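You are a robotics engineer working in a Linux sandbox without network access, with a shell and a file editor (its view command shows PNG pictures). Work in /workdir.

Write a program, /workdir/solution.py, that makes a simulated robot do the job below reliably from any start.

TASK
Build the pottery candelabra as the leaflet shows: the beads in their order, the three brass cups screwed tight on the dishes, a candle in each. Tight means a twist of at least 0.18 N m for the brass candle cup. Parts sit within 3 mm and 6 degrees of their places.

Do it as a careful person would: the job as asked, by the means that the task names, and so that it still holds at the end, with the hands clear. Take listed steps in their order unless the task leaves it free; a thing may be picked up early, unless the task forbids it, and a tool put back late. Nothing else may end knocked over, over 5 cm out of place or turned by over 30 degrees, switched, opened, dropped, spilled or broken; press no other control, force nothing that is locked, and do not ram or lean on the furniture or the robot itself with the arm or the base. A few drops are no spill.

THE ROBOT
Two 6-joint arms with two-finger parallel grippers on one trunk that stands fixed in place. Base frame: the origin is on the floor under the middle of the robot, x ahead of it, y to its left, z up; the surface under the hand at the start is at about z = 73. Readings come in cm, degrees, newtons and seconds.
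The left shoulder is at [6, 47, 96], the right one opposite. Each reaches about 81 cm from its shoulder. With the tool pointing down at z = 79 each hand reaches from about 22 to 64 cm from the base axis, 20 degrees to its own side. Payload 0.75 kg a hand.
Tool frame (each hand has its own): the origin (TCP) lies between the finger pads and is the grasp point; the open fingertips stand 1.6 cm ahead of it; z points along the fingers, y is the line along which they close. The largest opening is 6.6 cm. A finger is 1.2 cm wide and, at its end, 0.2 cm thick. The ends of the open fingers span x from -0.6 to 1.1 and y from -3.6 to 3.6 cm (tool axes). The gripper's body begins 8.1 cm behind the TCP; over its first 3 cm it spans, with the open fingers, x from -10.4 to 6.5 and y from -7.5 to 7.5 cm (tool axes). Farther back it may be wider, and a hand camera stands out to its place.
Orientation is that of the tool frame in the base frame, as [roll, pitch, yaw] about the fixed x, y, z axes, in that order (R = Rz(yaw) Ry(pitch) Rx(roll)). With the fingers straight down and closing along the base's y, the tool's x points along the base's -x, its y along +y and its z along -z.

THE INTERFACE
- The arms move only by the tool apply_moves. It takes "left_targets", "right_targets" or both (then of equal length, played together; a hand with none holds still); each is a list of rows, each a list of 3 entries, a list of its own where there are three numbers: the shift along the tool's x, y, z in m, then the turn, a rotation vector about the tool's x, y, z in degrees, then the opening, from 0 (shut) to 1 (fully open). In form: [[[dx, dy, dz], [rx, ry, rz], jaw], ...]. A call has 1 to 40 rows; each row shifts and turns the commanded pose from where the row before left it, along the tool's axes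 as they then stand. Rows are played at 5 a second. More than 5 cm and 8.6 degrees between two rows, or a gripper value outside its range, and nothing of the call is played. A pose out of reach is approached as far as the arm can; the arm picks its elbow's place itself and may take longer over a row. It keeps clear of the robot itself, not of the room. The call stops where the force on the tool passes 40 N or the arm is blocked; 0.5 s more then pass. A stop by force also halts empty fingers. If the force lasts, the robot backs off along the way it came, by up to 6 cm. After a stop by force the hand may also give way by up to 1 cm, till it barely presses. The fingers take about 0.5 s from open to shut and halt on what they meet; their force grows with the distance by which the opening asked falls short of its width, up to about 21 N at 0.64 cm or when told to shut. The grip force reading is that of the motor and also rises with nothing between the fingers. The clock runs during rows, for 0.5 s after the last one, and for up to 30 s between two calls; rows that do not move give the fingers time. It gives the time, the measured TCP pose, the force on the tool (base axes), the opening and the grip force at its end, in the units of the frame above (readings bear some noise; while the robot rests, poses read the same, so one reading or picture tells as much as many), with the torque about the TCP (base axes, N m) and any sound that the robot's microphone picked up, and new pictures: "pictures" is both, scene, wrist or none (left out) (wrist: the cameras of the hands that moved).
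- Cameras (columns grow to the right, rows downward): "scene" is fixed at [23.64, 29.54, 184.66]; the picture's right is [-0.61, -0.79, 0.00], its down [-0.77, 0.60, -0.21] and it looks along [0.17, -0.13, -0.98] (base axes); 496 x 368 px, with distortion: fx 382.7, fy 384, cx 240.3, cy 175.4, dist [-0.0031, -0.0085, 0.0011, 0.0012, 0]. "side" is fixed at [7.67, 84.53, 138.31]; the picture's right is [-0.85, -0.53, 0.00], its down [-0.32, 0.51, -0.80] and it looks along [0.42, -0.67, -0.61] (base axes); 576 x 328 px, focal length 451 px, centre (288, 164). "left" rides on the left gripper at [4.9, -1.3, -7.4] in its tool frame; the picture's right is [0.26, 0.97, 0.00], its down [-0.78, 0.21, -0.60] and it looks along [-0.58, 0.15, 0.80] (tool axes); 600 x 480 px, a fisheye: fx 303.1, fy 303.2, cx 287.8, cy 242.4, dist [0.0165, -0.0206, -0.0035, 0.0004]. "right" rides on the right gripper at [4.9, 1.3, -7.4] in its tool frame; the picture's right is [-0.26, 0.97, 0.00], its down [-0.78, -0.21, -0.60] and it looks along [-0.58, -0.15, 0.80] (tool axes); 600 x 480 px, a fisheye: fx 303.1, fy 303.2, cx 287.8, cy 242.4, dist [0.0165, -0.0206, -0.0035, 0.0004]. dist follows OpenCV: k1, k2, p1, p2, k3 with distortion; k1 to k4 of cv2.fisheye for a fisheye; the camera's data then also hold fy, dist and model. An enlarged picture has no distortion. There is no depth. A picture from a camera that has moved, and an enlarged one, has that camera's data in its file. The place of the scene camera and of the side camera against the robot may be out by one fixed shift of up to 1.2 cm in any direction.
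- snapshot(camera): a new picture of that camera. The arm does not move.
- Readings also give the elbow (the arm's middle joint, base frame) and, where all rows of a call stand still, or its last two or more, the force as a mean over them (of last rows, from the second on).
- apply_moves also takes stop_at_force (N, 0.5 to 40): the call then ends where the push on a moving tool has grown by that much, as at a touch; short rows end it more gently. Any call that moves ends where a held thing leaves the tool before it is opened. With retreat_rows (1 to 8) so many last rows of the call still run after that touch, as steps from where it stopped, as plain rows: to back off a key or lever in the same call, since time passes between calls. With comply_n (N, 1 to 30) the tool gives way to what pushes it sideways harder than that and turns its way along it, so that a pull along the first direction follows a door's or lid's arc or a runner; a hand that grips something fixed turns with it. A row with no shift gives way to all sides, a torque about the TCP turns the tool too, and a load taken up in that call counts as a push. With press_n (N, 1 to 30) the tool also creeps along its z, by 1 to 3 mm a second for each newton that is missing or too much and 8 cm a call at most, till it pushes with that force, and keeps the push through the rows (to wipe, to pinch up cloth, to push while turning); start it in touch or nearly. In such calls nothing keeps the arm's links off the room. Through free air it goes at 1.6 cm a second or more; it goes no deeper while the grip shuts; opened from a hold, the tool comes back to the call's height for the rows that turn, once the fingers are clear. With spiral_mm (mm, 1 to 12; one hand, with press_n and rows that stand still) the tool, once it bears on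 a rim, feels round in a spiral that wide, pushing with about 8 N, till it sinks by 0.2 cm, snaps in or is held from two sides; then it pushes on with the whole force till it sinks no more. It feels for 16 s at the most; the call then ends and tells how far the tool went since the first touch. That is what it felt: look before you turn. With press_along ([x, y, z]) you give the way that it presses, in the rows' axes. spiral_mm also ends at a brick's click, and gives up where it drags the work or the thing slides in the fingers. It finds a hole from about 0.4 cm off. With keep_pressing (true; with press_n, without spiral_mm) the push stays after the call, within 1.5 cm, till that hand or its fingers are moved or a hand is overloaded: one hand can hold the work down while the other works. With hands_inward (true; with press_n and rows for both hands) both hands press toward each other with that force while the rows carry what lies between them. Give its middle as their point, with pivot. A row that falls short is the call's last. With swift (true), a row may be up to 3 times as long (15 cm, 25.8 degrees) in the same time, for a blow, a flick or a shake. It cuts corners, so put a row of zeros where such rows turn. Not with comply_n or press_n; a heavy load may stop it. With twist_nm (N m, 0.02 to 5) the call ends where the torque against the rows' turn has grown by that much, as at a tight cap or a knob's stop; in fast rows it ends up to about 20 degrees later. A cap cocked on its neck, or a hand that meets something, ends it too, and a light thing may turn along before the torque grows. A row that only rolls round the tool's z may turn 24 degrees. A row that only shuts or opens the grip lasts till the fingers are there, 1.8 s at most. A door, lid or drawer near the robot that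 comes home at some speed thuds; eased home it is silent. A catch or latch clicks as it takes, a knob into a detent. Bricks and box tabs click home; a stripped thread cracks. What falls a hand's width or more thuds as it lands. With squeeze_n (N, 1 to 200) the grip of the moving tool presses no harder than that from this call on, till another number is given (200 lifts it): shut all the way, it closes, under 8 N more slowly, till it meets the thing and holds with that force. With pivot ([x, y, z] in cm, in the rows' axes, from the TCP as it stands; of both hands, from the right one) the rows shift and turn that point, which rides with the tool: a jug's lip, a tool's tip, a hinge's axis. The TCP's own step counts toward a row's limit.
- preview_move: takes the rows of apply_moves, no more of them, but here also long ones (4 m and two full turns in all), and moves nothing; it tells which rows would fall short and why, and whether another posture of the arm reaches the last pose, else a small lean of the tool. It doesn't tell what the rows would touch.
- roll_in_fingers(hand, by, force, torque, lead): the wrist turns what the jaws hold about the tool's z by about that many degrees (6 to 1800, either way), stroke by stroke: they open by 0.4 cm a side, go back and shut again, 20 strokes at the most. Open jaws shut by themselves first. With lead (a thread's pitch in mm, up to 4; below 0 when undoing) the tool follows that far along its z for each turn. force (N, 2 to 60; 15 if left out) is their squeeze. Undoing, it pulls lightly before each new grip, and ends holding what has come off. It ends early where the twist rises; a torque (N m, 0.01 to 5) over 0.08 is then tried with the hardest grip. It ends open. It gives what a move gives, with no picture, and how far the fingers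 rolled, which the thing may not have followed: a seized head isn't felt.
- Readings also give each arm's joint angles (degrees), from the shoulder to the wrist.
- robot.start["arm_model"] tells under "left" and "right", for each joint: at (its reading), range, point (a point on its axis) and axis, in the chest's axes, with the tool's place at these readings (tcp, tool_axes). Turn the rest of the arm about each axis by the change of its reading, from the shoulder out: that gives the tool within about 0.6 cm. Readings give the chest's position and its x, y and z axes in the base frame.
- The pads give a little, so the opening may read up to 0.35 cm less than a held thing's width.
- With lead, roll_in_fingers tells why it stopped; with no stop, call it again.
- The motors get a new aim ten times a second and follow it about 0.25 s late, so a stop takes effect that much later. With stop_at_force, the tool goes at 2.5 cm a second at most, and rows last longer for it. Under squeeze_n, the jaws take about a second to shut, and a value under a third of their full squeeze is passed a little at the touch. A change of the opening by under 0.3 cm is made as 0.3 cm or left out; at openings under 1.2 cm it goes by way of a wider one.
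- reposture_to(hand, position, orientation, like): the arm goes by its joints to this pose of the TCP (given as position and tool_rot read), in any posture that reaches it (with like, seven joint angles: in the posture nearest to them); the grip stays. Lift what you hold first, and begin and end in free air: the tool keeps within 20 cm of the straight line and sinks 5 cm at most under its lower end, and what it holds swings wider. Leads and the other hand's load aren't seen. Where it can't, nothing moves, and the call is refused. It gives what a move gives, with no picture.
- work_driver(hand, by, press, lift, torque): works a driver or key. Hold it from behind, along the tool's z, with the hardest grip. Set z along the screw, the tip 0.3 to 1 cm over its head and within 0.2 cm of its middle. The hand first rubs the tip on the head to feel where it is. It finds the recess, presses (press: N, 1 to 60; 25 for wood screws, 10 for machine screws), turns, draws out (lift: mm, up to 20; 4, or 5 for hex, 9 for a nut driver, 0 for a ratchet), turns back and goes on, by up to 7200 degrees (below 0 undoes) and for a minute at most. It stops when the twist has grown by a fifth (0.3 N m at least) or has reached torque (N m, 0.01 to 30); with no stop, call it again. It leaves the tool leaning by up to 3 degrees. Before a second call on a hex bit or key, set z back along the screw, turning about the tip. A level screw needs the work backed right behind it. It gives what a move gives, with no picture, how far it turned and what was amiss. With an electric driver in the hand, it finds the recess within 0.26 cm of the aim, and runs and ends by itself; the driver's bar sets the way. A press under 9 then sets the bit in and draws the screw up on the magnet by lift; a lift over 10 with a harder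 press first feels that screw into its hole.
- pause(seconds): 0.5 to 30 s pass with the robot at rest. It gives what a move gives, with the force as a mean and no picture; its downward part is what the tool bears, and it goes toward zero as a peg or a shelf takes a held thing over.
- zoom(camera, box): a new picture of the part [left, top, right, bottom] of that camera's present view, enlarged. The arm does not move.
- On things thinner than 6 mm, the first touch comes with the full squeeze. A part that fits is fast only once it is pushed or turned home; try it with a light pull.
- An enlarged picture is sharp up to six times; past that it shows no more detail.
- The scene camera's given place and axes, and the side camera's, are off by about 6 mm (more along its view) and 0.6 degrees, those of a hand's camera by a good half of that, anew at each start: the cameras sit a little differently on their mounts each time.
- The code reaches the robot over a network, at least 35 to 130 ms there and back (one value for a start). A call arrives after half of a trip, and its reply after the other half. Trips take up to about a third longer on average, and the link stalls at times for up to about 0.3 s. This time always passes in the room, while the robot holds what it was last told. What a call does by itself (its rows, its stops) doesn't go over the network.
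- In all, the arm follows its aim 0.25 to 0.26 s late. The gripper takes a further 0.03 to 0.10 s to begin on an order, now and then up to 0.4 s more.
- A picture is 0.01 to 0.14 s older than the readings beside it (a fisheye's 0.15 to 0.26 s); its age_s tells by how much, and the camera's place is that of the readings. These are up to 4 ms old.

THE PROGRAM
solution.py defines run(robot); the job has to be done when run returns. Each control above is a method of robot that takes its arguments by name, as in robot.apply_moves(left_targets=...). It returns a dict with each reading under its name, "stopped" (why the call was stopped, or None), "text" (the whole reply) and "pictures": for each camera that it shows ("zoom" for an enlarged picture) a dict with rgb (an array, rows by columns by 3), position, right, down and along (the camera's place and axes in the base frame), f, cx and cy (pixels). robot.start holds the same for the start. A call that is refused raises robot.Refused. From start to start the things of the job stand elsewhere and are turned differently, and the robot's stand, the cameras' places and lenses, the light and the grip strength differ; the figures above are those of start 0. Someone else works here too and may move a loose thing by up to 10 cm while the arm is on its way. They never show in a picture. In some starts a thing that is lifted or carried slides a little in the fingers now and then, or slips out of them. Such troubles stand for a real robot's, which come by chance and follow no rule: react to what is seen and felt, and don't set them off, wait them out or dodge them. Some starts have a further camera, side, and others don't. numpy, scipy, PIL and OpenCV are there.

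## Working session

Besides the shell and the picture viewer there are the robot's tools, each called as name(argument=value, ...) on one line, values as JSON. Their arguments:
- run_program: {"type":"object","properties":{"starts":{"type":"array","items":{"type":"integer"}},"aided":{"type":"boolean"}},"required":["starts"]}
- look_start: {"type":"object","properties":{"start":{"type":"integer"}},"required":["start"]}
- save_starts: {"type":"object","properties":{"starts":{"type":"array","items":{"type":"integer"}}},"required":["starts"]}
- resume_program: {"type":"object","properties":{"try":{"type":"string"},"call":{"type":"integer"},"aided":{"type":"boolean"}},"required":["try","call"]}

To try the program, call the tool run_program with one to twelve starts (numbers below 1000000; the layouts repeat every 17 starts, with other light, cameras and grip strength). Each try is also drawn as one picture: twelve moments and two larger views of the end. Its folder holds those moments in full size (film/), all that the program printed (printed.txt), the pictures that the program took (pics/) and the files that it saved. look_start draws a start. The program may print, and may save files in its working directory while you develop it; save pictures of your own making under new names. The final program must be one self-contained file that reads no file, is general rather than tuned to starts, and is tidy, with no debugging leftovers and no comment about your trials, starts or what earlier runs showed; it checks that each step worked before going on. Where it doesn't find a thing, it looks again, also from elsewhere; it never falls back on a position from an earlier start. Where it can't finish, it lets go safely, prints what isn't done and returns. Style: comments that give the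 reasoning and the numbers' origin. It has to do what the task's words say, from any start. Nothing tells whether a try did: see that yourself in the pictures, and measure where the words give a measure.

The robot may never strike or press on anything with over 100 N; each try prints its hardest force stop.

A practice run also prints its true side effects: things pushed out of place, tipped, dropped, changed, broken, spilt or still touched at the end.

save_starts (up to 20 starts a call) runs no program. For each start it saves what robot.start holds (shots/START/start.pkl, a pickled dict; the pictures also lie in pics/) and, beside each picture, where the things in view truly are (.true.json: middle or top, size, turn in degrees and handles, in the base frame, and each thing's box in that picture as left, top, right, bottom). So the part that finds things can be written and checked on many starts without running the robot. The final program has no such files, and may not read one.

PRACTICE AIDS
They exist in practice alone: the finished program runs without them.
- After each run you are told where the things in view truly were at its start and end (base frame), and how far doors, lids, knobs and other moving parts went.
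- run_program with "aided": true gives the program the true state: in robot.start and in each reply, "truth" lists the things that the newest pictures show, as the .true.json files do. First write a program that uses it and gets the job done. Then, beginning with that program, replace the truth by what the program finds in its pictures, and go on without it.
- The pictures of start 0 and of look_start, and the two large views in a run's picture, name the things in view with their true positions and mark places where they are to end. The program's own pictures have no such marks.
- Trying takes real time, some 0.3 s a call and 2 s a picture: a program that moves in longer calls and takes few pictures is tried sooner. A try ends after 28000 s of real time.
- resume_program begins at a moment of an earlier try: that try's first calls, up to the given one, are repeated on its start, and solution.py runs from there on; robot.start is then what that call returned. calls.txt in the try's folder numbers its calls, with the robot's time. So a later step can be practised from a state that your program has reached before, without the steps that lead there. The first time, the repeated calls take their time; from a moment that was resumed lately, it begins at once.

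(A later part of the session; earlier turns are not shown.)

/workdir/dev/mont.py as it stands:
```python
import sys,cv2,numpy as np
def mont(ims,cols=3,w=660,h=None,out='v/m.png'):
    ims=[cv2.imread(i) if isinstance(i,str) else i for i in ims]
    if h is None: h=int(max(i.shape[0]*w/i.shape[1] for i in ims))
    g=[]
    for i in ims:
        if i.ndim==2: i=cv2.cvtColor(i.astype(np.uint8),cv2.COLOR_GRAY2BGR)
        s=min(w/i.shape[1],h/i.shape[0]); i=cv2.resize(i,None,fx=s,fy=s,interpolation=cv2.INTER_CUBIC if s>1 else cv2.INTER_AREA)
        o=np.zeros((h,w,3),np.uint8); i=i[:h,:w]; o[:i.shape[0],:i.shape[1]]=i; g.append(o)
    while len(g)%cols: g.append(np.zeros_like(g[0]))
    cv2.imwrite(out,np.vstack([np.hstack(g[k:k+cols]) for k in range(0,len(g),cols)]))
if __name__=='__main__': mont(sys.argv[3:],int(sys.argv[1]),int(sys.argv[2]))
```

run_program(starts=[6800,6801,6803,6804,6808,6809,6810,6811,6812,6813,6814,6815])

```text
start 6800: the program ran to its end; ended at 1089 s after 600 calls; force stops 0; side effects: none; picture: runs/036_start6800/film.png
truly, at the start (base frame, cm): candelabra base middle [36.3, 5.6, 80.0], turned 51.0 degrees; diamond bead middle [47.7, 29.6, 75.1], turned 99.0 degrees; ball bead middle [32.9, -24.7, 74.6], turned -77.0 degrees; disc bead middle [50.6, 41.4, 74.6], turned -59.0 degrees; drip dish middle [50.5, -17.6, 74.5], turned 66.0 degrees; beeswax candle middle [58.6, 22.0, 77.3], turned 146.0 degrees; ball bead middle [32.8, 42.4, 74.6], turned -167.0 degrees; disc bead middle [59.6, -8.9, 74.6], turned 114.0 degrees; barrel bead middle [47.5, 49.1, 76.4], turned 17.0 degrees; drip dish middle [60.5, -23.5, 74.5], turned -90.0 degrees; beeswax candle middle [59.4, 13.3, 77.3], turned -156.0 degrees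; diamond bead middle [58.1, -35.2, 74.2], turned 105.0 degrees; ball bead middle [68.5, 19.8, 75.5], turned -30.0 degrees; disc bead middle [24.0, -13.4, 73.7], turned -58.0 degrees; drip dish middle [68.5, 48.9, 74.5], turned -1.0 degrees; beeswax candle middle [59.8, 32.5, 77.3], turned 62.0 degrees
truly, at the end (base frame, cm): candelabra base middle [34.4, 3.3, 80.0], turned 48.0 degrees; diamond bead middle [27.7, -4.0, 76.3], turned 25.0 degrees; ball bead middle [41.1, 10.7, 79.9], turned 62.0 degrees; disc bead middle [41.0, 10.6, 82.2], turned -64.0 degrees; drip dish middle [34.0, 3.2, 85.8], turned 95.0 degrees; beeswax candle middle [33.9, 3.1, 90.2], turned 115.0 degrees; ball bead middle [27.7, -4.0, 79.1], turned 54.0 degrees; disc bead middle [34.3, 3.3, 79.4], turned 138.0 degrees; barrel bead middle [34.2, 3.3, 82.6], turned -53.0 degrees; drip dish middle [40.9, 10.6, 83.6], turned -45.0 degrees; beeswax candle middle [27.3, -4.3, 87.2], turned 169.0 degrees; diamond bead middle [41.1, 10.8, 77.1], turned -151.0 degrees; ball bead middle [34.5, 3.3, 77.1], turned -13.0 degrees; disc bead middle [27.6, -4.2, 81.4], turned -138.0 degrees; drip dish middle [27.4, -4.1, 82.8], turned -71.0 degrees; beeswax candle middle [40.7, 10.5, 88.0], turned 30.0 degrees
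The cup on rod 1 has taken a twist of 0.28 N m.
The cup on rod 3 has taken a twist of 0.28 N m.
The cup on rod 2 has taken a twist of 0.25 N m.
The candelabra is built.

start 6801: the program ran to its end; ended at 1096 s after 580 calls; force stops 0; side effects: none; picture: runs/036_start6801/film.png
truly, at the start (base frame, cm): candelabra base middle [49.8, 1.6, 80.3], turned -96.0 degrees; diamond bead middle [45.4, 21.0, 75.1], turned -81.0 degrees; ball bead middle [44.2, -19.1, 75.5], turned 93.0 degrees; disc bead middle [52.6, 31.8, 74.6], turned 33.0 degrees; drip dish middle [28.0, -18.5, 73.6], turned 168.0 degrees; beeswax candle middle [62.5, 3.6, 77.3], turned -63.0 degrees; ball bead middle [43.2, 51.3, 74.6], turned -49.0 degrees; disc bead middle [67.7, -13.6, 74.6], turned -148.0 degrees; barrel bead middle [46.0, 27.3, 76.4], turned -177.0 degrees; drip dish middle [53.3, -29.3, 74.5], turned -137.0 degrees; beeswax candle middle [59.9, -3.3, 77.3], turned 151.0 degrees; diamond bead middle [57.3, -41.0, 74.6], turned -62.0 degrees; ball bead middle [63.3, 8.5, 75.5], turned -10.0 degrees; disc bead middle [61.6, -30.7, 74.6], turned 81.0 degrees; drip dish middle [70.9, 26.8, 74.5], turned -100.0 degrees; beeswax candle middle [68.7, 34.4, 77.3], turned -96.0 degrees
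truly, at the end (base frame, cm): candelabra base middle [31.1, 1.6, 79.9], turned -124.0 degrees; diamond bead middle [36.8, 9.9, 77.1], turned -178.0 degrees; ball bead middle [25.4, -6.6, 79.1], turned 180.0 degrees; disc bead middle [25.3, -6.6, 81.4], turned -114.0 degrees; drip dish middle [30.9, 1.4, 85.7], turned -48.0 degrees; beeswax candle middle [36.5, 9.7, 87.9], turned -65.0 degrees; ball bead middle [36.7, 10.0, 79.9], turned -85.0 degrees; disc bead middle [31.0, 1.7, 79.4], turned -24.0 degrees; barrel bead middle [31.0, 1.5, 82.6], turned 150.0 degrees; drip dish middle [25.3, -6.8, 82.7], turned -79.0 degrees; beeswax candle middle [25.2, -6.8, 87.2], turned 103.0 degrees; diamond bead middle [25.5, -6.5, 76.3], turned -32.0 degrees; ball bead middle [31.1, 1.7, 77.1], turned -57.0 degrees; disc bead middle [36.6, 9.9, 82.2], turned 142.0 degrees; drip dish middle [36.5, 9.8, 83.5], turned 96.0 degrees; beeswax candle middle [30.8, 1.4, 90.2], turned -144.0 degrees
Trouble while trying to put a ball on rod 1: the ball is no longer where it was.
The cup on rod 1 has taken a twist of 0.25 N m.
The cup on rod 3 has taken a twist of 0.25 N m.
The cup on rod 2 has taken a twist of 0.25 N m.
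The candelabra is built.

start 6803: the program ran to its end; ended at 1379 s after 765 calls; force stops 0; side effects: none; picture: runs/036_start6803/film.png
truly, at the start (base frame, cm): candelabra base middle [44.1, 2.2, 80.2], turned -5.0 degrees; diamond bead middle [35.8, 20.3, 74.4], turned 14.0 degrees; ball bead middle [29.2, -43.4, 74.6], turned -120.0 degrees; disc bead middle [67.2, 28.8, 74.6], turned -9.0 degrees; drip dish middle [51.1, -25.2, 74.5], turned -27.0 degrees; beeswax candle middle [59.9, 15.4, 77.3], turned 71.0 degrees; ball bead middle [42.4, 46.2, 74.6], turned 167.0 degrees; disc bead middle [59.7, -14.7, 74.6], turned 120.0 degrees; barrel bead middle [44.7, 33.1, 76.4], turned -179.0 degrees; drip dish middle [60.3, -44.6, 73.6], turned -26.0 degrees; beeswax candle middle [57.8, -8.4, 77.3], turned 160.0 degrees; diamond bead middle [28.2, -17.5, 74.2], turned -144.0 degrees; ball bead middle [65.3, 11.2, 75.5], turned 2.0 degrees; disc bead middle [44.5, -43.6, 73.7], turned -86.0 degrees; drip dish middle [69.1, 36.9, 74.5], turned 71.0 degrees; beeswax candle middle [64.4, 22.9, 77.3], turned -142.0 degrees
truly, at the end (base frame, cm): candelabra base middle [35.6, 11.1, 80.1], turned -7.0 degrees; diamond bead middle [25.8, 12.4, 76.3], turned -164.0 degrees; ball bead middle [25.6, 12.5, 79.1], turned -137.0 degrees; disc bead middle [35.5, 11.2, 79.5], turned -19.0 degrees; drip dish middle [45.2, 9.8, 83.7], turned 138.0 degrees; beeswax candle middle [35.1, 11.1, 90.3], turned 47.0 degrees; ball bead middle [35.7, 11.2, 77.2], turned 155.0 degrees; disc bead middle [25.5, 12.5, 81.4], turned 165.0 degrees; barrel bead middle [35.4, 11.2, 82.7], turned 149.0 degrees; drip dish middle [35.2, 11.2, 85.8],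 turned -167.0 degrees; beeswax candle middle [25.3, 12.4, 87.2], turned -165.0 degrees; diamond bead middle [45.6, 9.8, 77.3], turned 155.0 degrees; ball bead middle [45.4, 9.8, 80.1], turned -119.0 degrees; disc bead middle [45.3, 9.8, 82.4], turned 89.0 degrees; drip dish middle [25.4, 12.5, 82.7], turned 6.0 degrees; beeswax candle middle [45.1, 9.8, 88.2], turned -167.0 degrees
Trouble while trying to put a diamond on rod 1: stopped in row 7 (left hand): the held thing left the tool.
Trouble while trying to put a diamond on rod 1: stopped in row 5 (left hand): the held thing left the tool.
Trouble while trying to put a dish on rod 3: stopped in row 6 (right hand): the held thing left the tool.
The cup on rod 1 has taken a twist of 0.20 N m.
The cup on rod 3 has taken a twist of 0.24 N m.
The cup on rod 2 has taken a twist of 0.24 N m.
The candelabra is built.

start 6804: the program ran to its end; ended at 1158 s after 635 calls; force stops 0; side effects: none; picture: runs/036_start6804/film.png
truly, at the start (base frame, cm): candelabra base middle [49.6, 2.6, 80.3], turned 177.0 degrees; diamond bead middle [33.8, 28.1, 74.2], turned -150.0 degrees; ball bead middle [46.6, -23.2, 75.5], turned 70.0 degrees; disc bead middle [52.0, 37.0, 74.6], turned -90.0 degrees; drip dish middle [30.5, -11.8, 73.6], turned -88.0 degrees; beeswax candle middle [59.9, 22.4, 77.3], turned -17.0 degrees; ball bead middle [45.9, 46.8, 75.5], turned 135.0 degrees; disc bead middle [51.5, 18.5, 74.6], turned -82.0 degrees; barrel bead middle [32.5, 41.3, 75.5], turned 167.0 degrees; drip dish middle [55.6, -34.5, 73.6], turned -178.0 degrees; beeswax candle middle [68.5, -10.7, 77.3], turned 109.0 degrees; diamond bead middle [53.7, -16.6, 75.1], turned -25.0 degrees; ball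 bead middle [67.4, 20.5, 75.5], turned 98.0 degrees; disc bead middle [46.3, -36.2, 73.7], turned -35.0 degrees; drip dish middle [67.0, 32.1, 74.5], turned -45.0 degrees; beeswax candle middle [70.2, 43.3, 77.3], turned -122.0 degrees
truly, at the end (base frame, cm): candelabra base middle [33.5, 11.3, 79.9], turned 175.0 degrees; diamond bead middle [43.6, 10.5, 77.1], turned 118.0 degrees; ball bead middle [33.6, 11.4, 77.1], turned 12.0 degrees; disc bead middle [33.5, 11.2, 79.4], turned -130.0 degrees; drip dish middle [23.4, 12.2, 82.7], turned -55.0 degrees; beeswax candle middle [33.1, 11.3, 90.2], turned -45.0 degrees; ball bead middle [43.6, 10.5, 79.9], turned 81.0 degrees; disc bead middle [43.5, 10.4, 82.2], turned -136.0 degrees; barrel bead middle [33.4, 11.3, 82.6], turned 121.0 degrees; drip dish middle [33.2, 11.3, 85.7], turned -145.0 degrees; beeswax candle middle [43.2, 10.5, 88.0], turned 135.0 degrees; diamond bead middle [23.7, 12.2, 76.3], turned 85.0 degrees; ball bead middle [23.6, 12.2, 79.1], turned -92.0 degrees; disc bead middle [23.5, 12.2, 81.4], turned 166.0 degrees; drip dish middle [43.3, 10.5, 83.5], turned -72.0 degrees; beeswax candle middle [23.2, 12.2, 87.2], turned 177.0 degrees
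The cup on rod 1 has taken a twist of 0.26 N m.
The cup on rod 3 has taken a twist of 0.26 N m.
The cup on rod 2 has taken a twist of 0.28 N m.
The candelabra is built.

start 6808: the program ran to its end; ended at 1135 s after 600 calls; force stops 0; side effects: none; picture: runs/036_start6808/film.png
truly, at the start (base frame, cm): candelabra base middle [42.9, 6.9, 80.1], turned 166.0 degrees; diamond bead middle [44.2, 20.5, 75.1], turned -121.0 degrees; ball bead middle [42.3, -36.1, 74.6], turned 179.0 degrees; disc bead middle [56.7, 35.5, 74.6], turned -98.0 degrees; drip dish middle [57.5, -23.5, 74.5], turned -90.0 degrees; beeswax candle middle [64.8, -7.0, 77.3], turned 34.0 degrees; ball bead middle [38.2, 36.5, 74.6], turned 170.0 degrees; disc bead middle [63.2, 13.1, 74.6], turned 101.0 degrees; barrel bead middle [47.6, 43.7, 76.4], turned -27.0 degrees; drip dish middle [57.4, -33.5, 74.5], turned 125.0 degrees; beeswax candle middle [62.4, -0.9, 77.3], turned -113.0 degrees; diamond bead middle [39.4, -25.8, 74.2], turned 102.0 degrees; ball bead middle [72.2, 25.6, 75.5], turned -111.0 degrees; disc bead middle [53.8, -14.3, 74.6], turned 129.0 degrees; drip dish middle [67.8, 43.5, 74.5], turned 23.0 degrees; beeswax candle middle [76.7, 36.9, 77.3], turned -151.0 degrees
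truly, at the end (base frame, cm): candelabra base middle [34.0, 13.7, 79.9], turned 174.0 degrees; diamond bead middle [44.0, 12.8, 77.1], turned -89.0 degrees; ball bead middle [24.0, 14.6, 79.1], turned 36.0 degrees; disc bead middle [43.8, 12.7, 82.2], turned -105.0 degrees; drip dish middle [23.8, 14.7, 82.7], turned 170.0 degrees; beeswax candle middle [23.7, 14.7, 87.1], turned 68.0 degrees; ball bead middle [43.9, 12.7, 79.9], turned 157.0 degrees; disc bead middle [34.1, 13.7, 79.4], turned 3.0 degrees; barrel bead middle [33.8, 13.7, 82.6], turned -75.0 degrees; drip dish middle [33.8, 13.8, 85.7], turned -86.0 degrees; beeswax candle middle [33.6, 13.8, 90.2], turned -85.0 degrees; diamond bead middle [24.1, 14.7, 76.3], turned -88.0 degrees; ball bead middle [34.1, 13.7, 77.1], turned -23.0 degrees; disc bead middle [24.0, 14.7, 81.4], turned -53.0 degrees; drip dish middle [43.8, 12.8, 83.5], turned -15.0 degrees; beeswax candle middle [43.6, 12.8, 88.0], turned 86.0 degrees
Trouble while trying to put a disc on rod 1: the disc is not where it was seen.
The cup on rod 1 has taken a twist of 0.29 N m.
The cup on rod 3 has taken a twist of 0.31 N m.
The cup on rod 2 has taken a twist of 0.25 N m.
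The candelabra is built.

start 6809: the program ran to its end; ended at 1006 s after 560 calls; force stops 0; side effects: none; picture: runs/036_start6809/film.png
truly, at the start (base frame, cm): candelabra base middle [34.5, 5.7, 79.9], turned -100.0 degrees; diamond bead middle [43.2, 28.1, 75.1], turned -87.0 degrees; ball bead middle [39.6, -20.2, 75.5], turned -87.0 degrees; disc bead middle [60.1, 45.7, 74.4], turned 112.0 degrees; drip dish middle [49.6, -28.6, 74.5], turned -1.0 degrees; beeswax candle middle [63.2, 15.0, 77.3], turned -134.0 degrees; ball bead middle [35.5, 30.5, 74.6], turned 39.0 degrees; disc bead middle [58.1, 4.5, 74.6], turned -94.0 degrees; barrel bead middle [46.0, 36.3, 76.4], turned 90.0 degrees; drip dish middle [58.5, -39.9, 73.6], turned 73.0 degrees; beeswax candle middle [58.7, 18.0, 77.3], turned 63.0 degrees; diamond bead middle [41.8, -13.8, 75.1], turned -33.0 degrees; ball bead middle [52.9, 17.7, 75.5], turned 67.0 degrees; disc bead middle [37.8, -28.5, 74.3], turned -112.0 degrees; drip dish middle [70.1, 40.0, 74.5], turned -168.0 degrees; beeswax candle middle [53.1, 41.0, 77.3], turned -136.0 degrees
truly, at the end (base frame, cm): candelabra base middle [30.2, 3.2, 79.4], turned -100.0 degrees; diamond bead middle [32.0, 13.1, 76.2], turned -112.0 degrees; ball bead middle [30.3, 3.2, 76.6], turned 9.0 degrees; disc bead middle [32.0, 13.0, 81.3], turned 131.0 degrees; drip dish middle [30.3, 3.2, 85.2], turned 40.0 degrees; beeswax candle middle [31.9, 13.1, 87.1], turned -157.0 degrees; ball bead middle [28.6, -6.6, 79.0], turned -10.0 degrees; disc bead middle [30.2, 3.2, 78.9], turned 135.0 degrees; barrel bead middle [30.2, 3.3, 82.1], turned 44.0 degrees; drip dish middle [28.4, -6.6, 82.6], turned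 130.0 degrees; beeswax candle middle [28.5, -6.6, 87.1], turned 25.0 degrees; diamond bead middle [28.5, -6.6, 76.2], turned -14.0 degrees; ball bead middle [32.0, 13.1, 79.0], turned 37.0 degrees; disc bead middle [28.5, -6.6, 81.3], turned 124.0 degrees; drip dish middle [31.9, 13.1, 82.6], turned 157.0 degrees; beeswax candle middle [30.2, 3.3, 89.7], turned 174.0 degrees
The cup on rod 1 has taken a twist of 0.29 N m.
The cup on rod 3 has taken a twist of 0.28 N m.
The cup on rod 2 has taken a twist of 0.26 N m.
The candelabra is built.

start 6810: the program ran to its end; ended at 1040 s after 565 calls; force stops 0; side effects: none; picture: runs/036_start6810/film.png
truly, at the start (base frame, cm): candelabra base middle [43.2, -10.2, 80.3], turned 84.0 degrees; diamond bead middle [39.2, 11.4, 75.1], turned -48.0 degrees; ball bead middle [53.2, -46.2, 75.5], turned -134.0 degrees; disc bead middle [68.6, 30.8, 74.3], turned -119.0 degrees; drip dish middle [47.7, -29.7, 74.5], turned -22.0 degrees; beeswax candle middle [63.7, 7.9, 77.3], turned 2.0 degrees; ball bead middle [39.5, 18.9, 75.5], turned 10.0 degrees; disc bead middle [66.5, -23.7, 74.6], turned -136.0 degrees; barrel bead middle [35.5, 28.0, 74.7], turned 89.0 degrees; drip dish middle [38.8, -52.5, 73.9], turned -89.0 degrees; beeswax candle middle [56.1, -22.7, 77.3], turned 43.0 degrees; diamond bead middle [34.4, -40.0, 74.2], turned 152.0 degrees; ball bead middle [65.1, -13.5, 75.5], turned 111.0 degrees; disc bead middle [55.4, -55.8, 73.7], turned -59.0 degrees; drip dish middle [51.5, 19.2, 74.5], turned 40.0 degrees; beeswax candle middle [59.8, 21.9, 77.3], turned -160.0 degrees
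truly, at the end (base frame, cm): candelabra base middle [31.5, -5.3, 79.4], turned 101.0 degrees; diamond bead middle [33.4, -15.2, 76.2], turned 22.0 degrees; ball bead middle [33.5, -15.1, 79.0], turned -85.0 degrees; disc bead middle [29.7, 4.4, 81.3], turned -2.0 degrees; drip dish middle [29.8, 4.4, 82.6], turned -88.0 degrees; beeswax candle middle [33.4, -15.1, 87.1], turned -30.0 degrees; ball bead middle [29.7, 4.5, 79.0], turned -8.0 degrees; disc bead middle [31.5, -5.3, 78.9], turned -108.0 degrees; barrel bead middle [31.5, -5.3, 82.1], turned 40.0 degrees; drip dish middle [31.5, -5.4, 85.2], turned -55.0 degrees; beeswax candle middle [31.6, -5.3, 89.7], turned 76.0 degrees; diamond bead middle [29.7, 4.4, 76.2], turned -66.0 degrees; ball bead middle [31.5, -5.4, 76.6], turned 80.0 degrees; disc bead middle [33.4, -15.2, 81.3], turned 49.0 degrees; drip dish middle [33.4, -15.2, 82.6], turned -54.0 degrees; beeswax candle middle [29.7, 4.5, 87.1], turned 163.0 degrees
The cup on rod 1 has taken a twist of 0.28 N m.
The cup on rod 3 has taken a twist of 0.27 N m.
The cup on rod 2 has taken a twist of 0.26 N m.
The candelabra is built.

start 6811: the program ran to its end; ended at 1353 s after 767 calls; force stops 0; side effects: none; picture: runs/036_start6811/film.png
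truly, at the start (base frame, cm): candelabra base middle [48.0, 0.0, 80.3], turned -90.0 degrees; diamond bead middle [37.8, 1.9, 74.6], turned 95.0 degrees; ball bead middle [41.1, -18.3, 75.5], turned 165.0 degrees; disc bead middle [53.4, 33.0, 74.6], turned 15.0 degrees; drip dish middle [37.0, -28.7, 74.1], turned -1.0 degrees; beeswax candle middle [61.6, -6.3, 77.3], turned 156.0 degrees; ball bead middle [41.3, 46.5, 74.6], turned -31.0 degrees; disc bead middle [57.7, -16.6, 74.6], turned 60.0 degrees; barrel bead middle [40.6, 29.5, 76.4], turned -63.0 degrees; drip dish middle [60.5, -33.5, 74.5], turned -90.0 degrees; beeswax candle middle [61.0, 3.9, 77.3], turned -74.0 degrees; diamond bead middle [46.6, -33.5, 75.1], turned 53.0 degrees; ball bead middle [57.3, -1.0, 75.5], turned 172.0 degrees; disc bead middle [51.4, -44.8, 73.7], turned 118.0 degrees; drip dish middle [66.5, 38.6, 74.5], turned -132.0 degrees; beeswax candle middle [59.4, 37.3, 77.3], turned -177.0 degrees
truly, at the end (base frame, cm): candelabra base middle [30.7, 1.4, 79.4], turned -103.0 degrees; diamond bead middle [32.9, 11.2, 76.2], turned 18.0 degrees; ball bead middle [33.0, 11.1, 79.0], turned -171.0 degrees; disc bead middle [32.9, 11.1, 81.3], turned -38.0 degrees; drip dish middle [28.4, -8.3, 82.6], turned 59.0 degrees; beeswax candle middle [33.0, 11.1, 87.1], turned -175.0 degrees; ball bead middle [28.4, -8.3, 79.0], turned 63.0 degrees; disc bead middle [30.7, 1.4, 78.9], turned 45.0 degrees; barrel bead middle [30.7, 1.5, 82.1], turned -108.0 degrees; drip dish middle [33.0, 11.1, 82.6], turned -59.0 degrees; beeswax candle middle [28.4, -8.4, 87.1], turned -103.0 degrees; diamond bead middle [28.4, -8.3, 76.2], turned 112.0 degrees; ball bead middle [30.6, 1.5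, 76.6], turned -77.0 degrees; disc bead middle [28.4, -8.4, 81.3], turned -155.0 degrees; drip dish middle [30.7, 1.3, 85.2], turned -145.0 degrees; beeswax candle middle [30.7, 1.4, 89.7], turned 132.0 degrees
Trouble while trying to bring the base within reach: stopped in row 5 (right hand): the held thing left the tool.
Trouble while trying to put a diamond on rod 1: stopped in row 7 (right hand): the held thing left the tool.
Trouble while trying to put a ball on rod 3: stopped in row 5 (left hand): the held thing left the tool.
Trouble while trying to put a disc on rod 2: stopped in row 5 (left hand): the held thing left the tool.
Trouble while trying to put a disc on rod 1: stopped in row 5 (right hand): the held thing left the tool.
The cup on rod 1 has taken a twist of 0.27 N m.
The cup on rod 3 has taken a twist of 0.26 N m.
The cup on rod 2 has taken a twist of 0.29 N m.
The candelabra is built.

start 6812: the program ran to its end; ended at 1251 s after 675 calls; force stops 0; side effects: none; picture: runs/036_start6812/film.png
truly, at the start (base frame, cm): candelabra base middle [41.0, 4.2, 80.0], turned -43.0 degrees; diamond bead middle [55.0, 22.9, 75.1], turned -3.0 degrees; ball bead middle [35.5, -28.8, 74.6], turned -42.0 degrees; disc bead middle [60.1, 31.6, 74.6], turned 44.0 degrees; drip dish middle [59.1, -35.3, 74.5], turned -103.0 degrees; beeswax candle middle [62.8, 17.9, 77.3], turned -35.0 degrees; ball bead middle [38.5, 40.7, 74.6], turned -123.0 degrees; disc bead middle [60.9, -2.6, 74.6], turned -93.0 degrees; barrel bead middle [41.5, 30.4, 75.5], turned 50.0 degrees; drip dish middle [36.1, -15.1, 73.6], turned 116.0 degrees; beeswax candle middle [66.8, -3.0, 77.3], turned 60.0 degrees; diamond bead middle [49.0,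 -14.5, 75.1], turned -90.0 degrees; ball bead middle [68.2, 18.5, 75.5], turned -93.0 degrees; disc bead middle [50.8, -33.7, 74.6], turned 178.0 degrees; drip dish middle [58.9, 42.8, 74.5], turned -27.0 degrees; beeswax candle middle [74.6, 33.5, 77.3], turned 2.0 degrees
truly, at the end (base frame, cm): candelabra base middle [33.1, -0.1, 79.8], turned -50.0 degrees; diamond bead middle [39.6, -7.7, 76.7], turned -36.0 degrees; ball bead middle [26.6, 7.6, 79.1], turned 3.0 degrees; disc bead middle [39.4, -7.8, 81.8], turned -17.0 degrees; drip dish middle [32.8, -0.1, 85.6], turned 39.0 degrees; beeswax candle middle [32.8, -0.1, 90.0], turned -69.0 degrees; ball bead middle [33.2, 0.0, 76.9], turned -122.0 degrees; disc bead middle [33.2, 0.0, 79.2], turned -104.0 degrees; drip dish middle [39.5, -7.8, 83.2], turned 148.0 degrees; beeswax candle middle [26.4, 7.6, 87.2], turned 163.0 degrees; diamond bead middle [26.7, 7.5, 76.3], turned 0.0 degrees; ball bead middle [39.5, -7.7, 79.5], turned -149.0 degrees; disc bead middle [26.6, 7.5, 81.4], turned -120.0 degrees; drip dish middle [26.6, 7.5, 82.8], turned -86.0 degrees; beeswax candle middle [39.3, -7.8, 87.6], turned -47.0 degrees; brass candle cup middle [32.8, -0.1, 86.9], turned 157.0 degrees
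Trouble while trying to put a diamond on rod 3: the diamond is no longer where it was.
The cup on rod 1 has taken a twist of 0.26 N m.
Trouble while trying to put a cup on rod 3: the fingers did not get hold of the cup.
The cup on rod 3 has taken a twist of 0.27 N m.
Trouble while trying to put a cup on rod 2: the cup is not where it was seen.
Trouble while trying to put a cup on rod 2: the cup is not where it was seen.
The cup on rod 2 has taken a twist of 0.26 N m.
The candelabra is built.

start 6813: the program ran to its end; ended at 1179 s after 647 calls; force stops 0; side effects: none; picture: runs/036_start6813/film.png
truly, at the start (base frame, cm): candelabra base middle [46.3, 3.6, 80.3], turned 142.0 degrees; diamond bead middle [46.1, 24.1, 75.1], turned -171.0 degrees; ball bead middle [31.6, -24.4, 74.6], turned 26.0 degrees; disc bead middle [59.2, 25.4, 74.6], turned -15.0 degrees; drip dish middle [52.5, -28.5, 74.5], turned -90.0 degrees; beeswax candle middle [67.4, 8.5, 77.3], turned -1.0 degrees; ball bead middle [30.4, 26.8, 74.6], turned -82.0 degrees; disc bead middle [66.8, -13.8, 74.6], turned 35.0 degrees; barrel bead middle [43.4, 31.7, 76.4], turned 129.0 degrees; drip dish middle [52.2, -46.0, 73.6], turned 170.0 degrees; beeswax candle middle [59.5, -13.7, 77.3], turned 25.0 degrees; diamond bead middle [49.8, -21.1, 75.1], turned 155.0 degrees; ball bead middle [68.8, 17.6, 75.5], turned 167.0 degrees; disc bead middle [48.6, -37.7, 74.6], turned -11.0 degrees; drip dish middle [53.3, 37.4, 74.5], turned 38.0 degrees; beeswax candle middle [71.5, 33.3, 77.3], turned -70.0 degrees
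truly, at the end (base frame, cm): candelabra base middle [35.8, -5.9, 80.0], turned 151.0 degrees; diamond bead middle [27.1, -1.0, 76.3], turned 117.0 degrees; ball bead middle [44.5, -10.8, 80.0], turned 58.0 degrees; disc bead middle [35.7, -5.9, 79.4], turned -49.0 degrees; drip dish middle [26.8, -1.0, 82.8], turned -39.0 degrees; beeswax candle middle [44.1, -10.7, 88.0], turned -24.0 degrees; ball bead middle [27.0, -1.1, 79.1], turned -119.0 degrees; disc bead middle [26.9, -1.1, 81.4], turned 131.0 degrees; barrel bead middle [35.6, -5.9, 82.6], turned 70.0 degrees; drip dish middle [35.4, -5.8, 85.8], turned -79.0 degrees; beeswax candle middle [35.3, -5.8, 90.2], turned 46.0 degrees; diamond bead middle [44.7, -10.8, 77.2], turned 163.0 degrees; ball bead middle [35.9, -5.9, 77.1], turned 73.0 degrees; disc bead middle [44.4, -10.7, 82.2], turned 9.0 degrees; drip dish middle [44.4, -10.7, 83.6], turned -107.0 degrees; beeswax candle middle [26.7, -1.0, 87.2], turned -124.0 degrees
Trouble while trying to put a diamond on rod 1: the diamond is no longer where it was.
The cup on rod 1 has taken a twist of 0.27 N m.
The cup on rod 3 has taken a twist of 0.27 N m.
The cup on rod 2 has taken a twist of 0.28 N m.
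The candelabra is built.

start 6814: the program ran to its end; ended at 1083 s after 583 calls; force stops 0; side effects: none; picture: runs/036_start6814/film.png
truly, at the start (base frame, cm): candelabra base middle [41.1, 14.6, 80.2], turned 0.0 degrees; diamond bead middle [29.6, 1.8, 74.2], turned 121.0 degrees; ball bead middle [30.8, -12.4, 74.6], turned -92.0 degrees; disc bead middle [64.8, 48.8, 74.6], turned -131.0 degrees; drip dish middle [50.1, -30.7, 74.3], turned -156.0 degrees; beeswax candle middle [66.4, 2.5, 77.3], turned -103.0 degrees; ball bead middle [32.7, 39.3, 74.6], turned -10.0 degrees; disc bead middle [58.9, 2.6, 74.6], turned -78.0 degrees; barrel bead middle [44.3, 41.5, 76.4], turned 112.0 degrees; drip dish middle [61.5, -23.9, 74.5], turned 125.0 degrees; beeswax candle middle [54.2, -11.5, 77.3], turned -98.0 degrees; diamond bead middle [59.6, -13.1, 75.1], turned 12.0 degrees; ball bead middle [65.0, 11.9, 75.5], turned -22.0 degrees; disc bead middle [40.6, -22.7, 74.6], turned -78.0 degrees; drip dish middle [54.8, 46.7, 74.5], turned -31.0 degrees; beeswax candle middle [67.3, 36.6, 77.3], turned -11.0 degrees
truly, at the end (base frame, cm): candelabra base middle [34.9, 11.3, 80.0], turned 1.0 degrees; diamond bead middle [25.0, 11.1, 76.3], turned 72.0 degrees; ball bead middle [24.9, 11.0, 79.1], turned -137.0 degrees; disc bead middle [24.8, 11.1, 81.4], turned 157.0 degrees; drip dish middle [34.6, 11.4, 85.7], turned -2.0 degrees; beeswax candle middle [24.6, 11.1, 87.2], turned 140.0 degrees; ball bead middle [45.0, 11.6, 80.0], turned -116.0 degrees; disc bead middle [35.0, 11.3, 79.4], turned -179.0 degrees; barrel bead middle [34.7, 11.4, 82.6], turned 49.0 degrees; drip dish middle [44.7, 11.6, 83.6],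 turned -142.0 degrees; beeswax candle middle [34.5, 11.4, 90.2], turned -172.0 degrees; diamond bead middle [45.1, 11.5, 77.2], turned 15.0 degrees; ball bead middle [35.0, 11.3, 77.1], turned 78.0 degrees; disc bead middle [44.8, 11.5, 82.2], turned -157.0 degrees; drip dish middle [24.7, 11.1, 82.7], turned -6.0 degrees; beeswax candle middle [44.6, 11.5, 88.0], turned -44.0 degrees
The cup on rod 1 has taken a twist of 0.26 N m.
The cup on rod 3 has taken a twist of 0.27 N m.
The cup on rod 2 has taken a twist of 0.27 N m.
The candelabra is built.

start 6815: the program ran to its end; ended at 1060 s after 574 calls; force stops 0; side effects: none; picture: runs/036_start6815/film.png
truly, at the start (base frame, cm): candelabra base middle [50.1, -4.1, 80.3], turned -88.0 degrees; diamond bead middle [37.7, 0.8, 74.6], turned 80.0 degrees; ball bead middle [56.0, -59.4, 74.9], turned -78.0 degrees; disc bead middle [66.5, 25.5, 74.6], turned 112.0 degrees; drip dish middle [52.5, -38.5, 74.5], turned -90.0 degrees; beeswax candle middle [63.0, -1.5, 77.3], turned 143.0 degrees; ball bead middle [46.5, 16.1, 75.5], turned 121.0 degrees; disc bead middle [60.0, -22.1, 74.6], turned 124.0 degrees; barrel bead middle [42.8, 28.3, 76.4], turned -40.0 degrees; drip dish middle [23.8, -32.8, 73.6], turned 50.0 degrees; beeswax candle middle [68.6, -21.6, 77.3], turned -85.0 degrees; diamond bead middle [61.5, -49.7, 75.1], turned 86.0 degrees; ball bead middle [65.5, -12.8, 75.5], turned 58.0 degrees; disc bead middle [31.3, -49.4, 73.7], turned 40.0 degrees; drip dish middle [56.1, 18.1, 74.5], turned -67.0 degrees; beeswax candle middle [50.3, 29.3, 77.3], turned 19.0 degrees
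truly, at the end (base frame, cm): candelabra base middle [31.2, -2.0, 79.4], turned -100.0 degrees; diamond bead middle [33.0, 7.9, 76.2], turned 134.0 degrees; ball bead middle [33.0, 7.9, 79.0], turned -111.0 degrees; disc bead middle [31.3, -2.0, 78.9], turned 70.0 degrees; drip dish middle [29.4, -11.8, 82.6], turned -45.0 degrees; beeswax candle middle [33.0, 7.9, 87.1], turned 147.0 degrees; ball bead middle [29.4, -11.8, 79.0], turned 89.0 degrees; disc bead middle [33.0, 7.8, 81.3], turned 153.0 degrees; barrel bead middle [31.3, -1.9, 82.1], turned -67.0 degrees; drip dish middle [31.2, -2.1, 85.2], turned -23.0 degrees; beeswax candle middle [29.5, -11.8, 87.1], turned -50.0 degrees; diamond bead middle [29.4, -11.8, 76.2], turned 105.0 degrees; ball bead middle [31.3, -1.9, 76.6], turned -171.0 degrees; disc bead middle [29.5, -11.8, 81.3], turned -9.0 degrees; drip dish middle [32.9, 7.9, 82.6], turned -92.0 degrees; beeswax candle middle [31.2, -1.9, 89.7], turned -24.0 degrees
The cup on rod 1 has taken a twist of 0.26 N m.
The cup on rod 3 has taken a twist of 0.27 N m.
Trouble while trying to put a cup on rod 2: the cup is no longer where it was.
The cup on rod 2 has taken a twist of 0.28 N m.
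The candelabra is built.
```

View /workdir/runs/036_start6812/film.png

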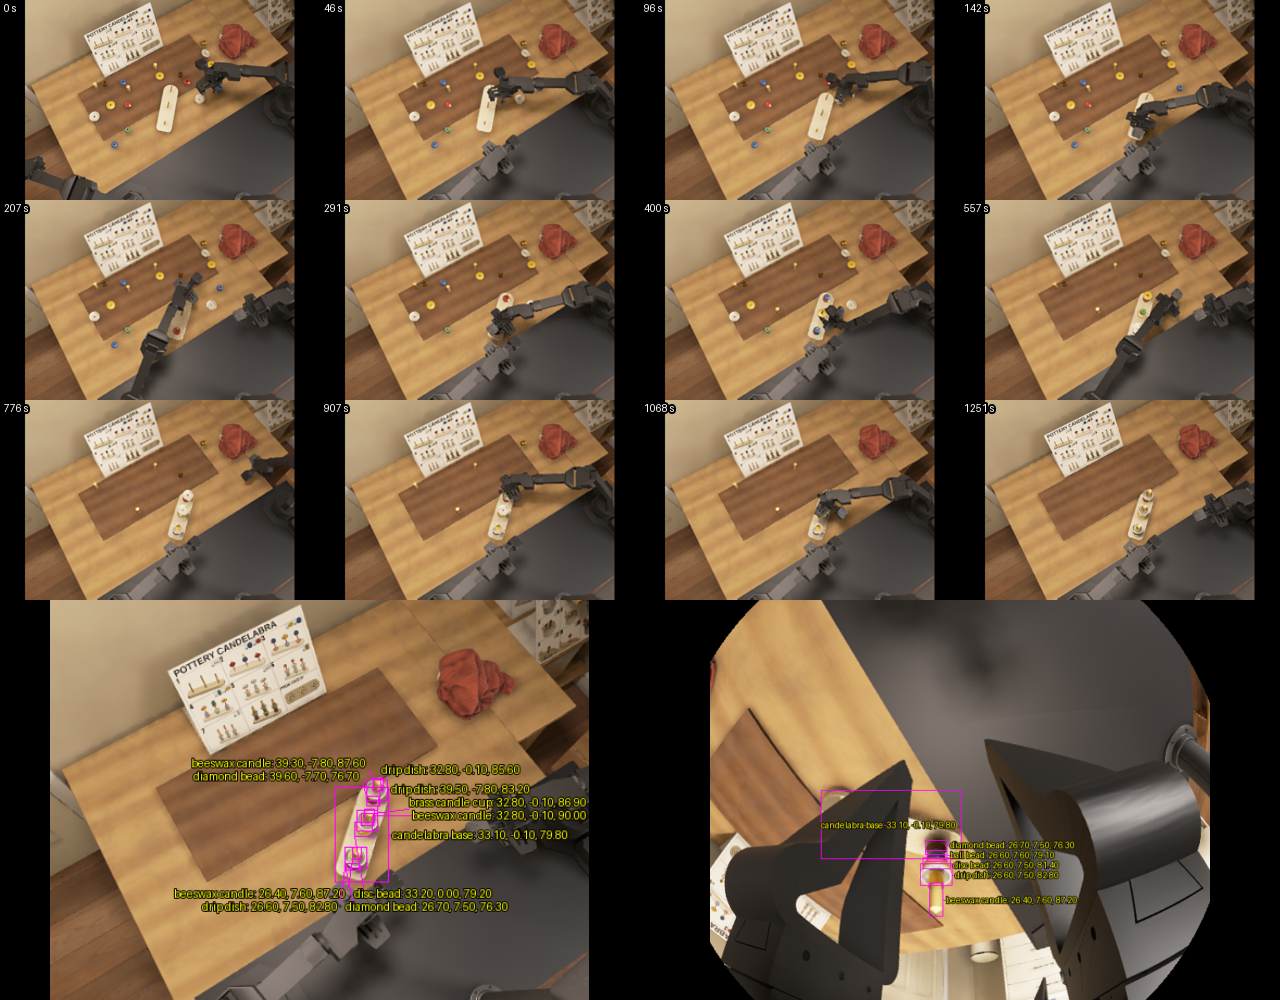

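```bash
cd /workdir && ls runs/036_start6812 runs/036_start6812/film && cat runs/036_start6812/printed.txt && cp solution.py dev/final_036.py
```

```text
runs/036_start6812:
calls.txt
film
film.png
pics
printed.txt
solution.py

runs/036_start6812/film:
00_0s.png
01_46s.png
02_96s.png
03_142s.png
04_207s.png
05_291s.png
06_400s.png
07_557s.png
08_776s.png
09_907s.png
10_1068s.png
11_1251s.png
Trouble while trying to put a diamond on rod 3: the diamond is no longer where it was.
The cup on rod 1 has taken a twist of 0.26 N m.
Trouble while trying to put a cup on rod 3: the fingers did not get hold of the cup.
The cup on rod 3 has taken a twist of 0.27 N m.
Trouble while trying to put a cup on rod 2: the cup is not where it was seen.
Trouble while trying to put a cup on rod 2: the cup is not where it was seen.
The cup on rod 2 has taken a twist of 0.26 N m.
The candelabra is built.
```

```bash
cd /workdir && ls runs/036_start6812/pics | grep png | tail -12; python dev/mont.py 3 520 $(ls runs/036_start6812/pics/*.png | grep -v scene | grep -v side | tail -9)
```

```text
689_left.png
690_left.png
692_left.png
705_left.png
706_left.png
707_left.png
712_left.png
713_left.png
714_left.png
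727_left.png
728_left.png
729_left.png
```

View /workdir/v/m.png

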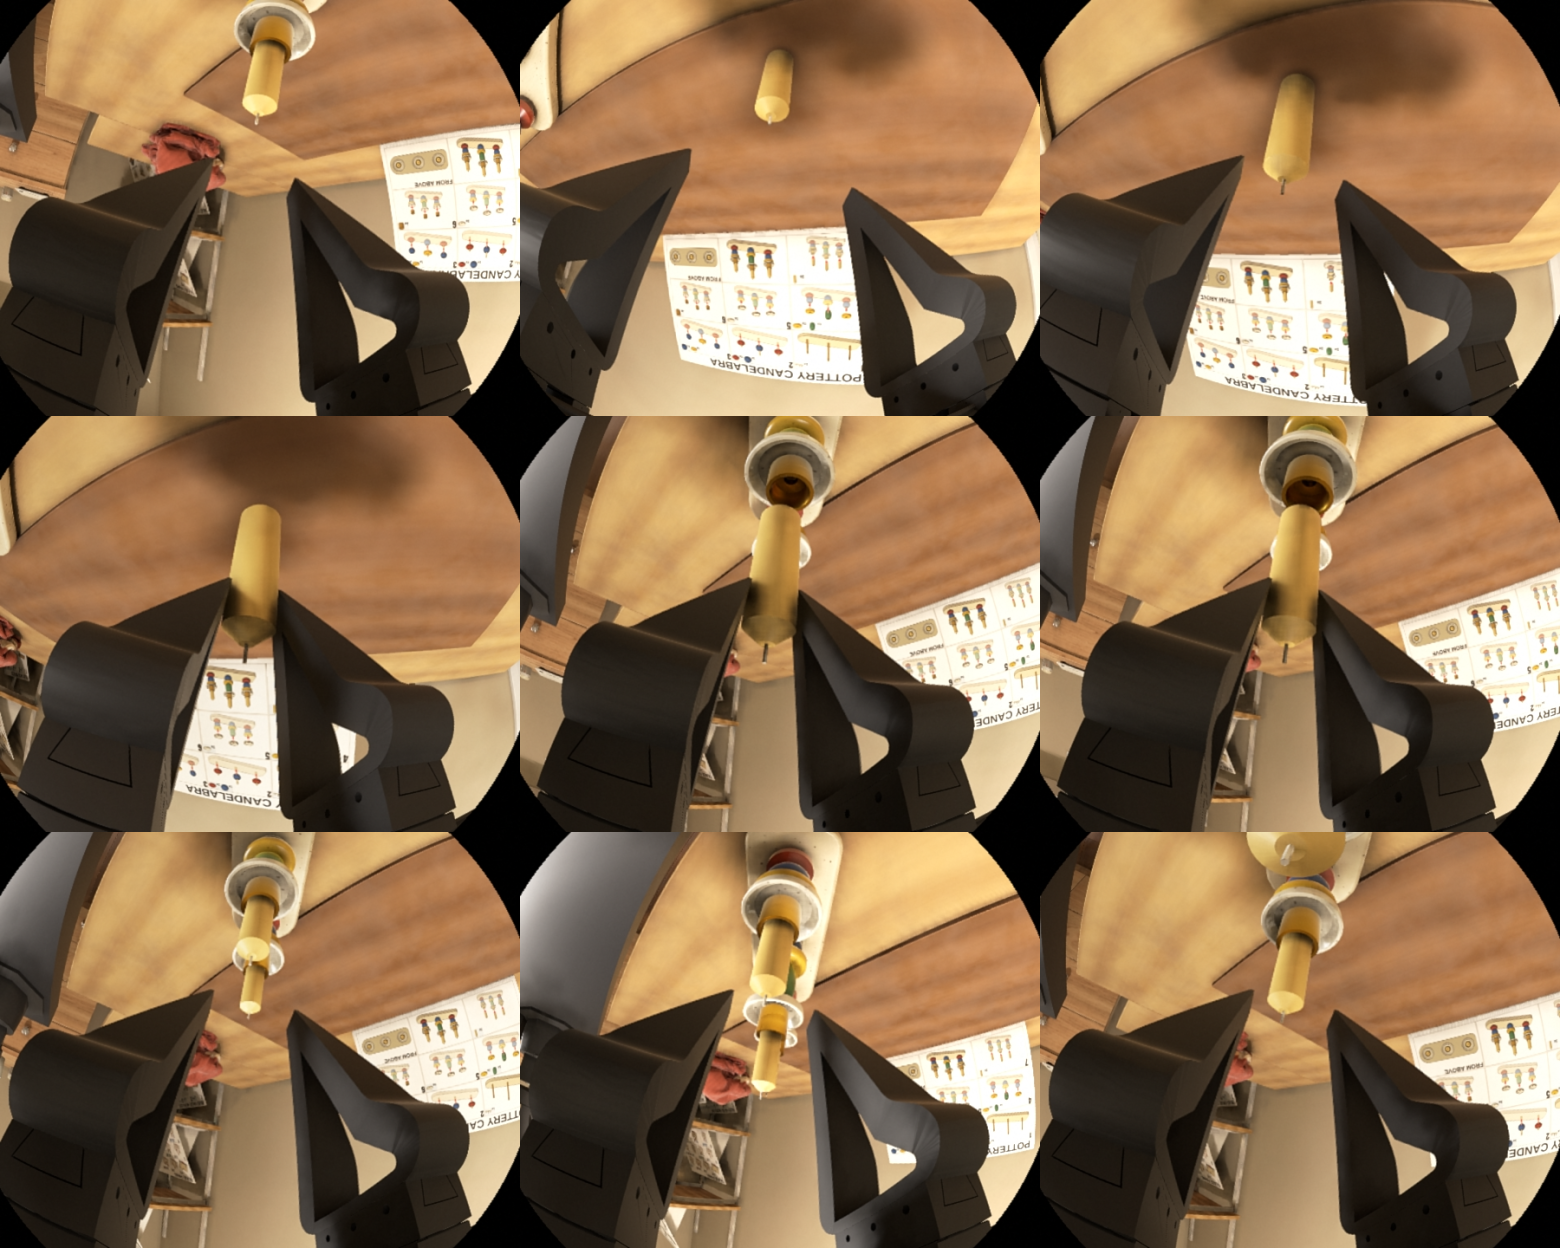

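```bash
cd /workdir && python dev/mont.py 4 400 $(for s in 6800 6801 6803 6804 6808 6809 6810 6811 6812 6813 6814 6815; do ls runs/036_start$s/film/11_*; done); head -5 runs/036_start6812/calls.txt | cut -c1-200; grep -n -i "stopped\|left the tool" runs/036_start68*/calls.txt | cut -c1-220 | head -20
```

```text
1 3.1 s reposture_to
2 4.6 s reposture_to
3 4.6 s zoom
4 4.7 s zoom
5 4.8 s zoom
```

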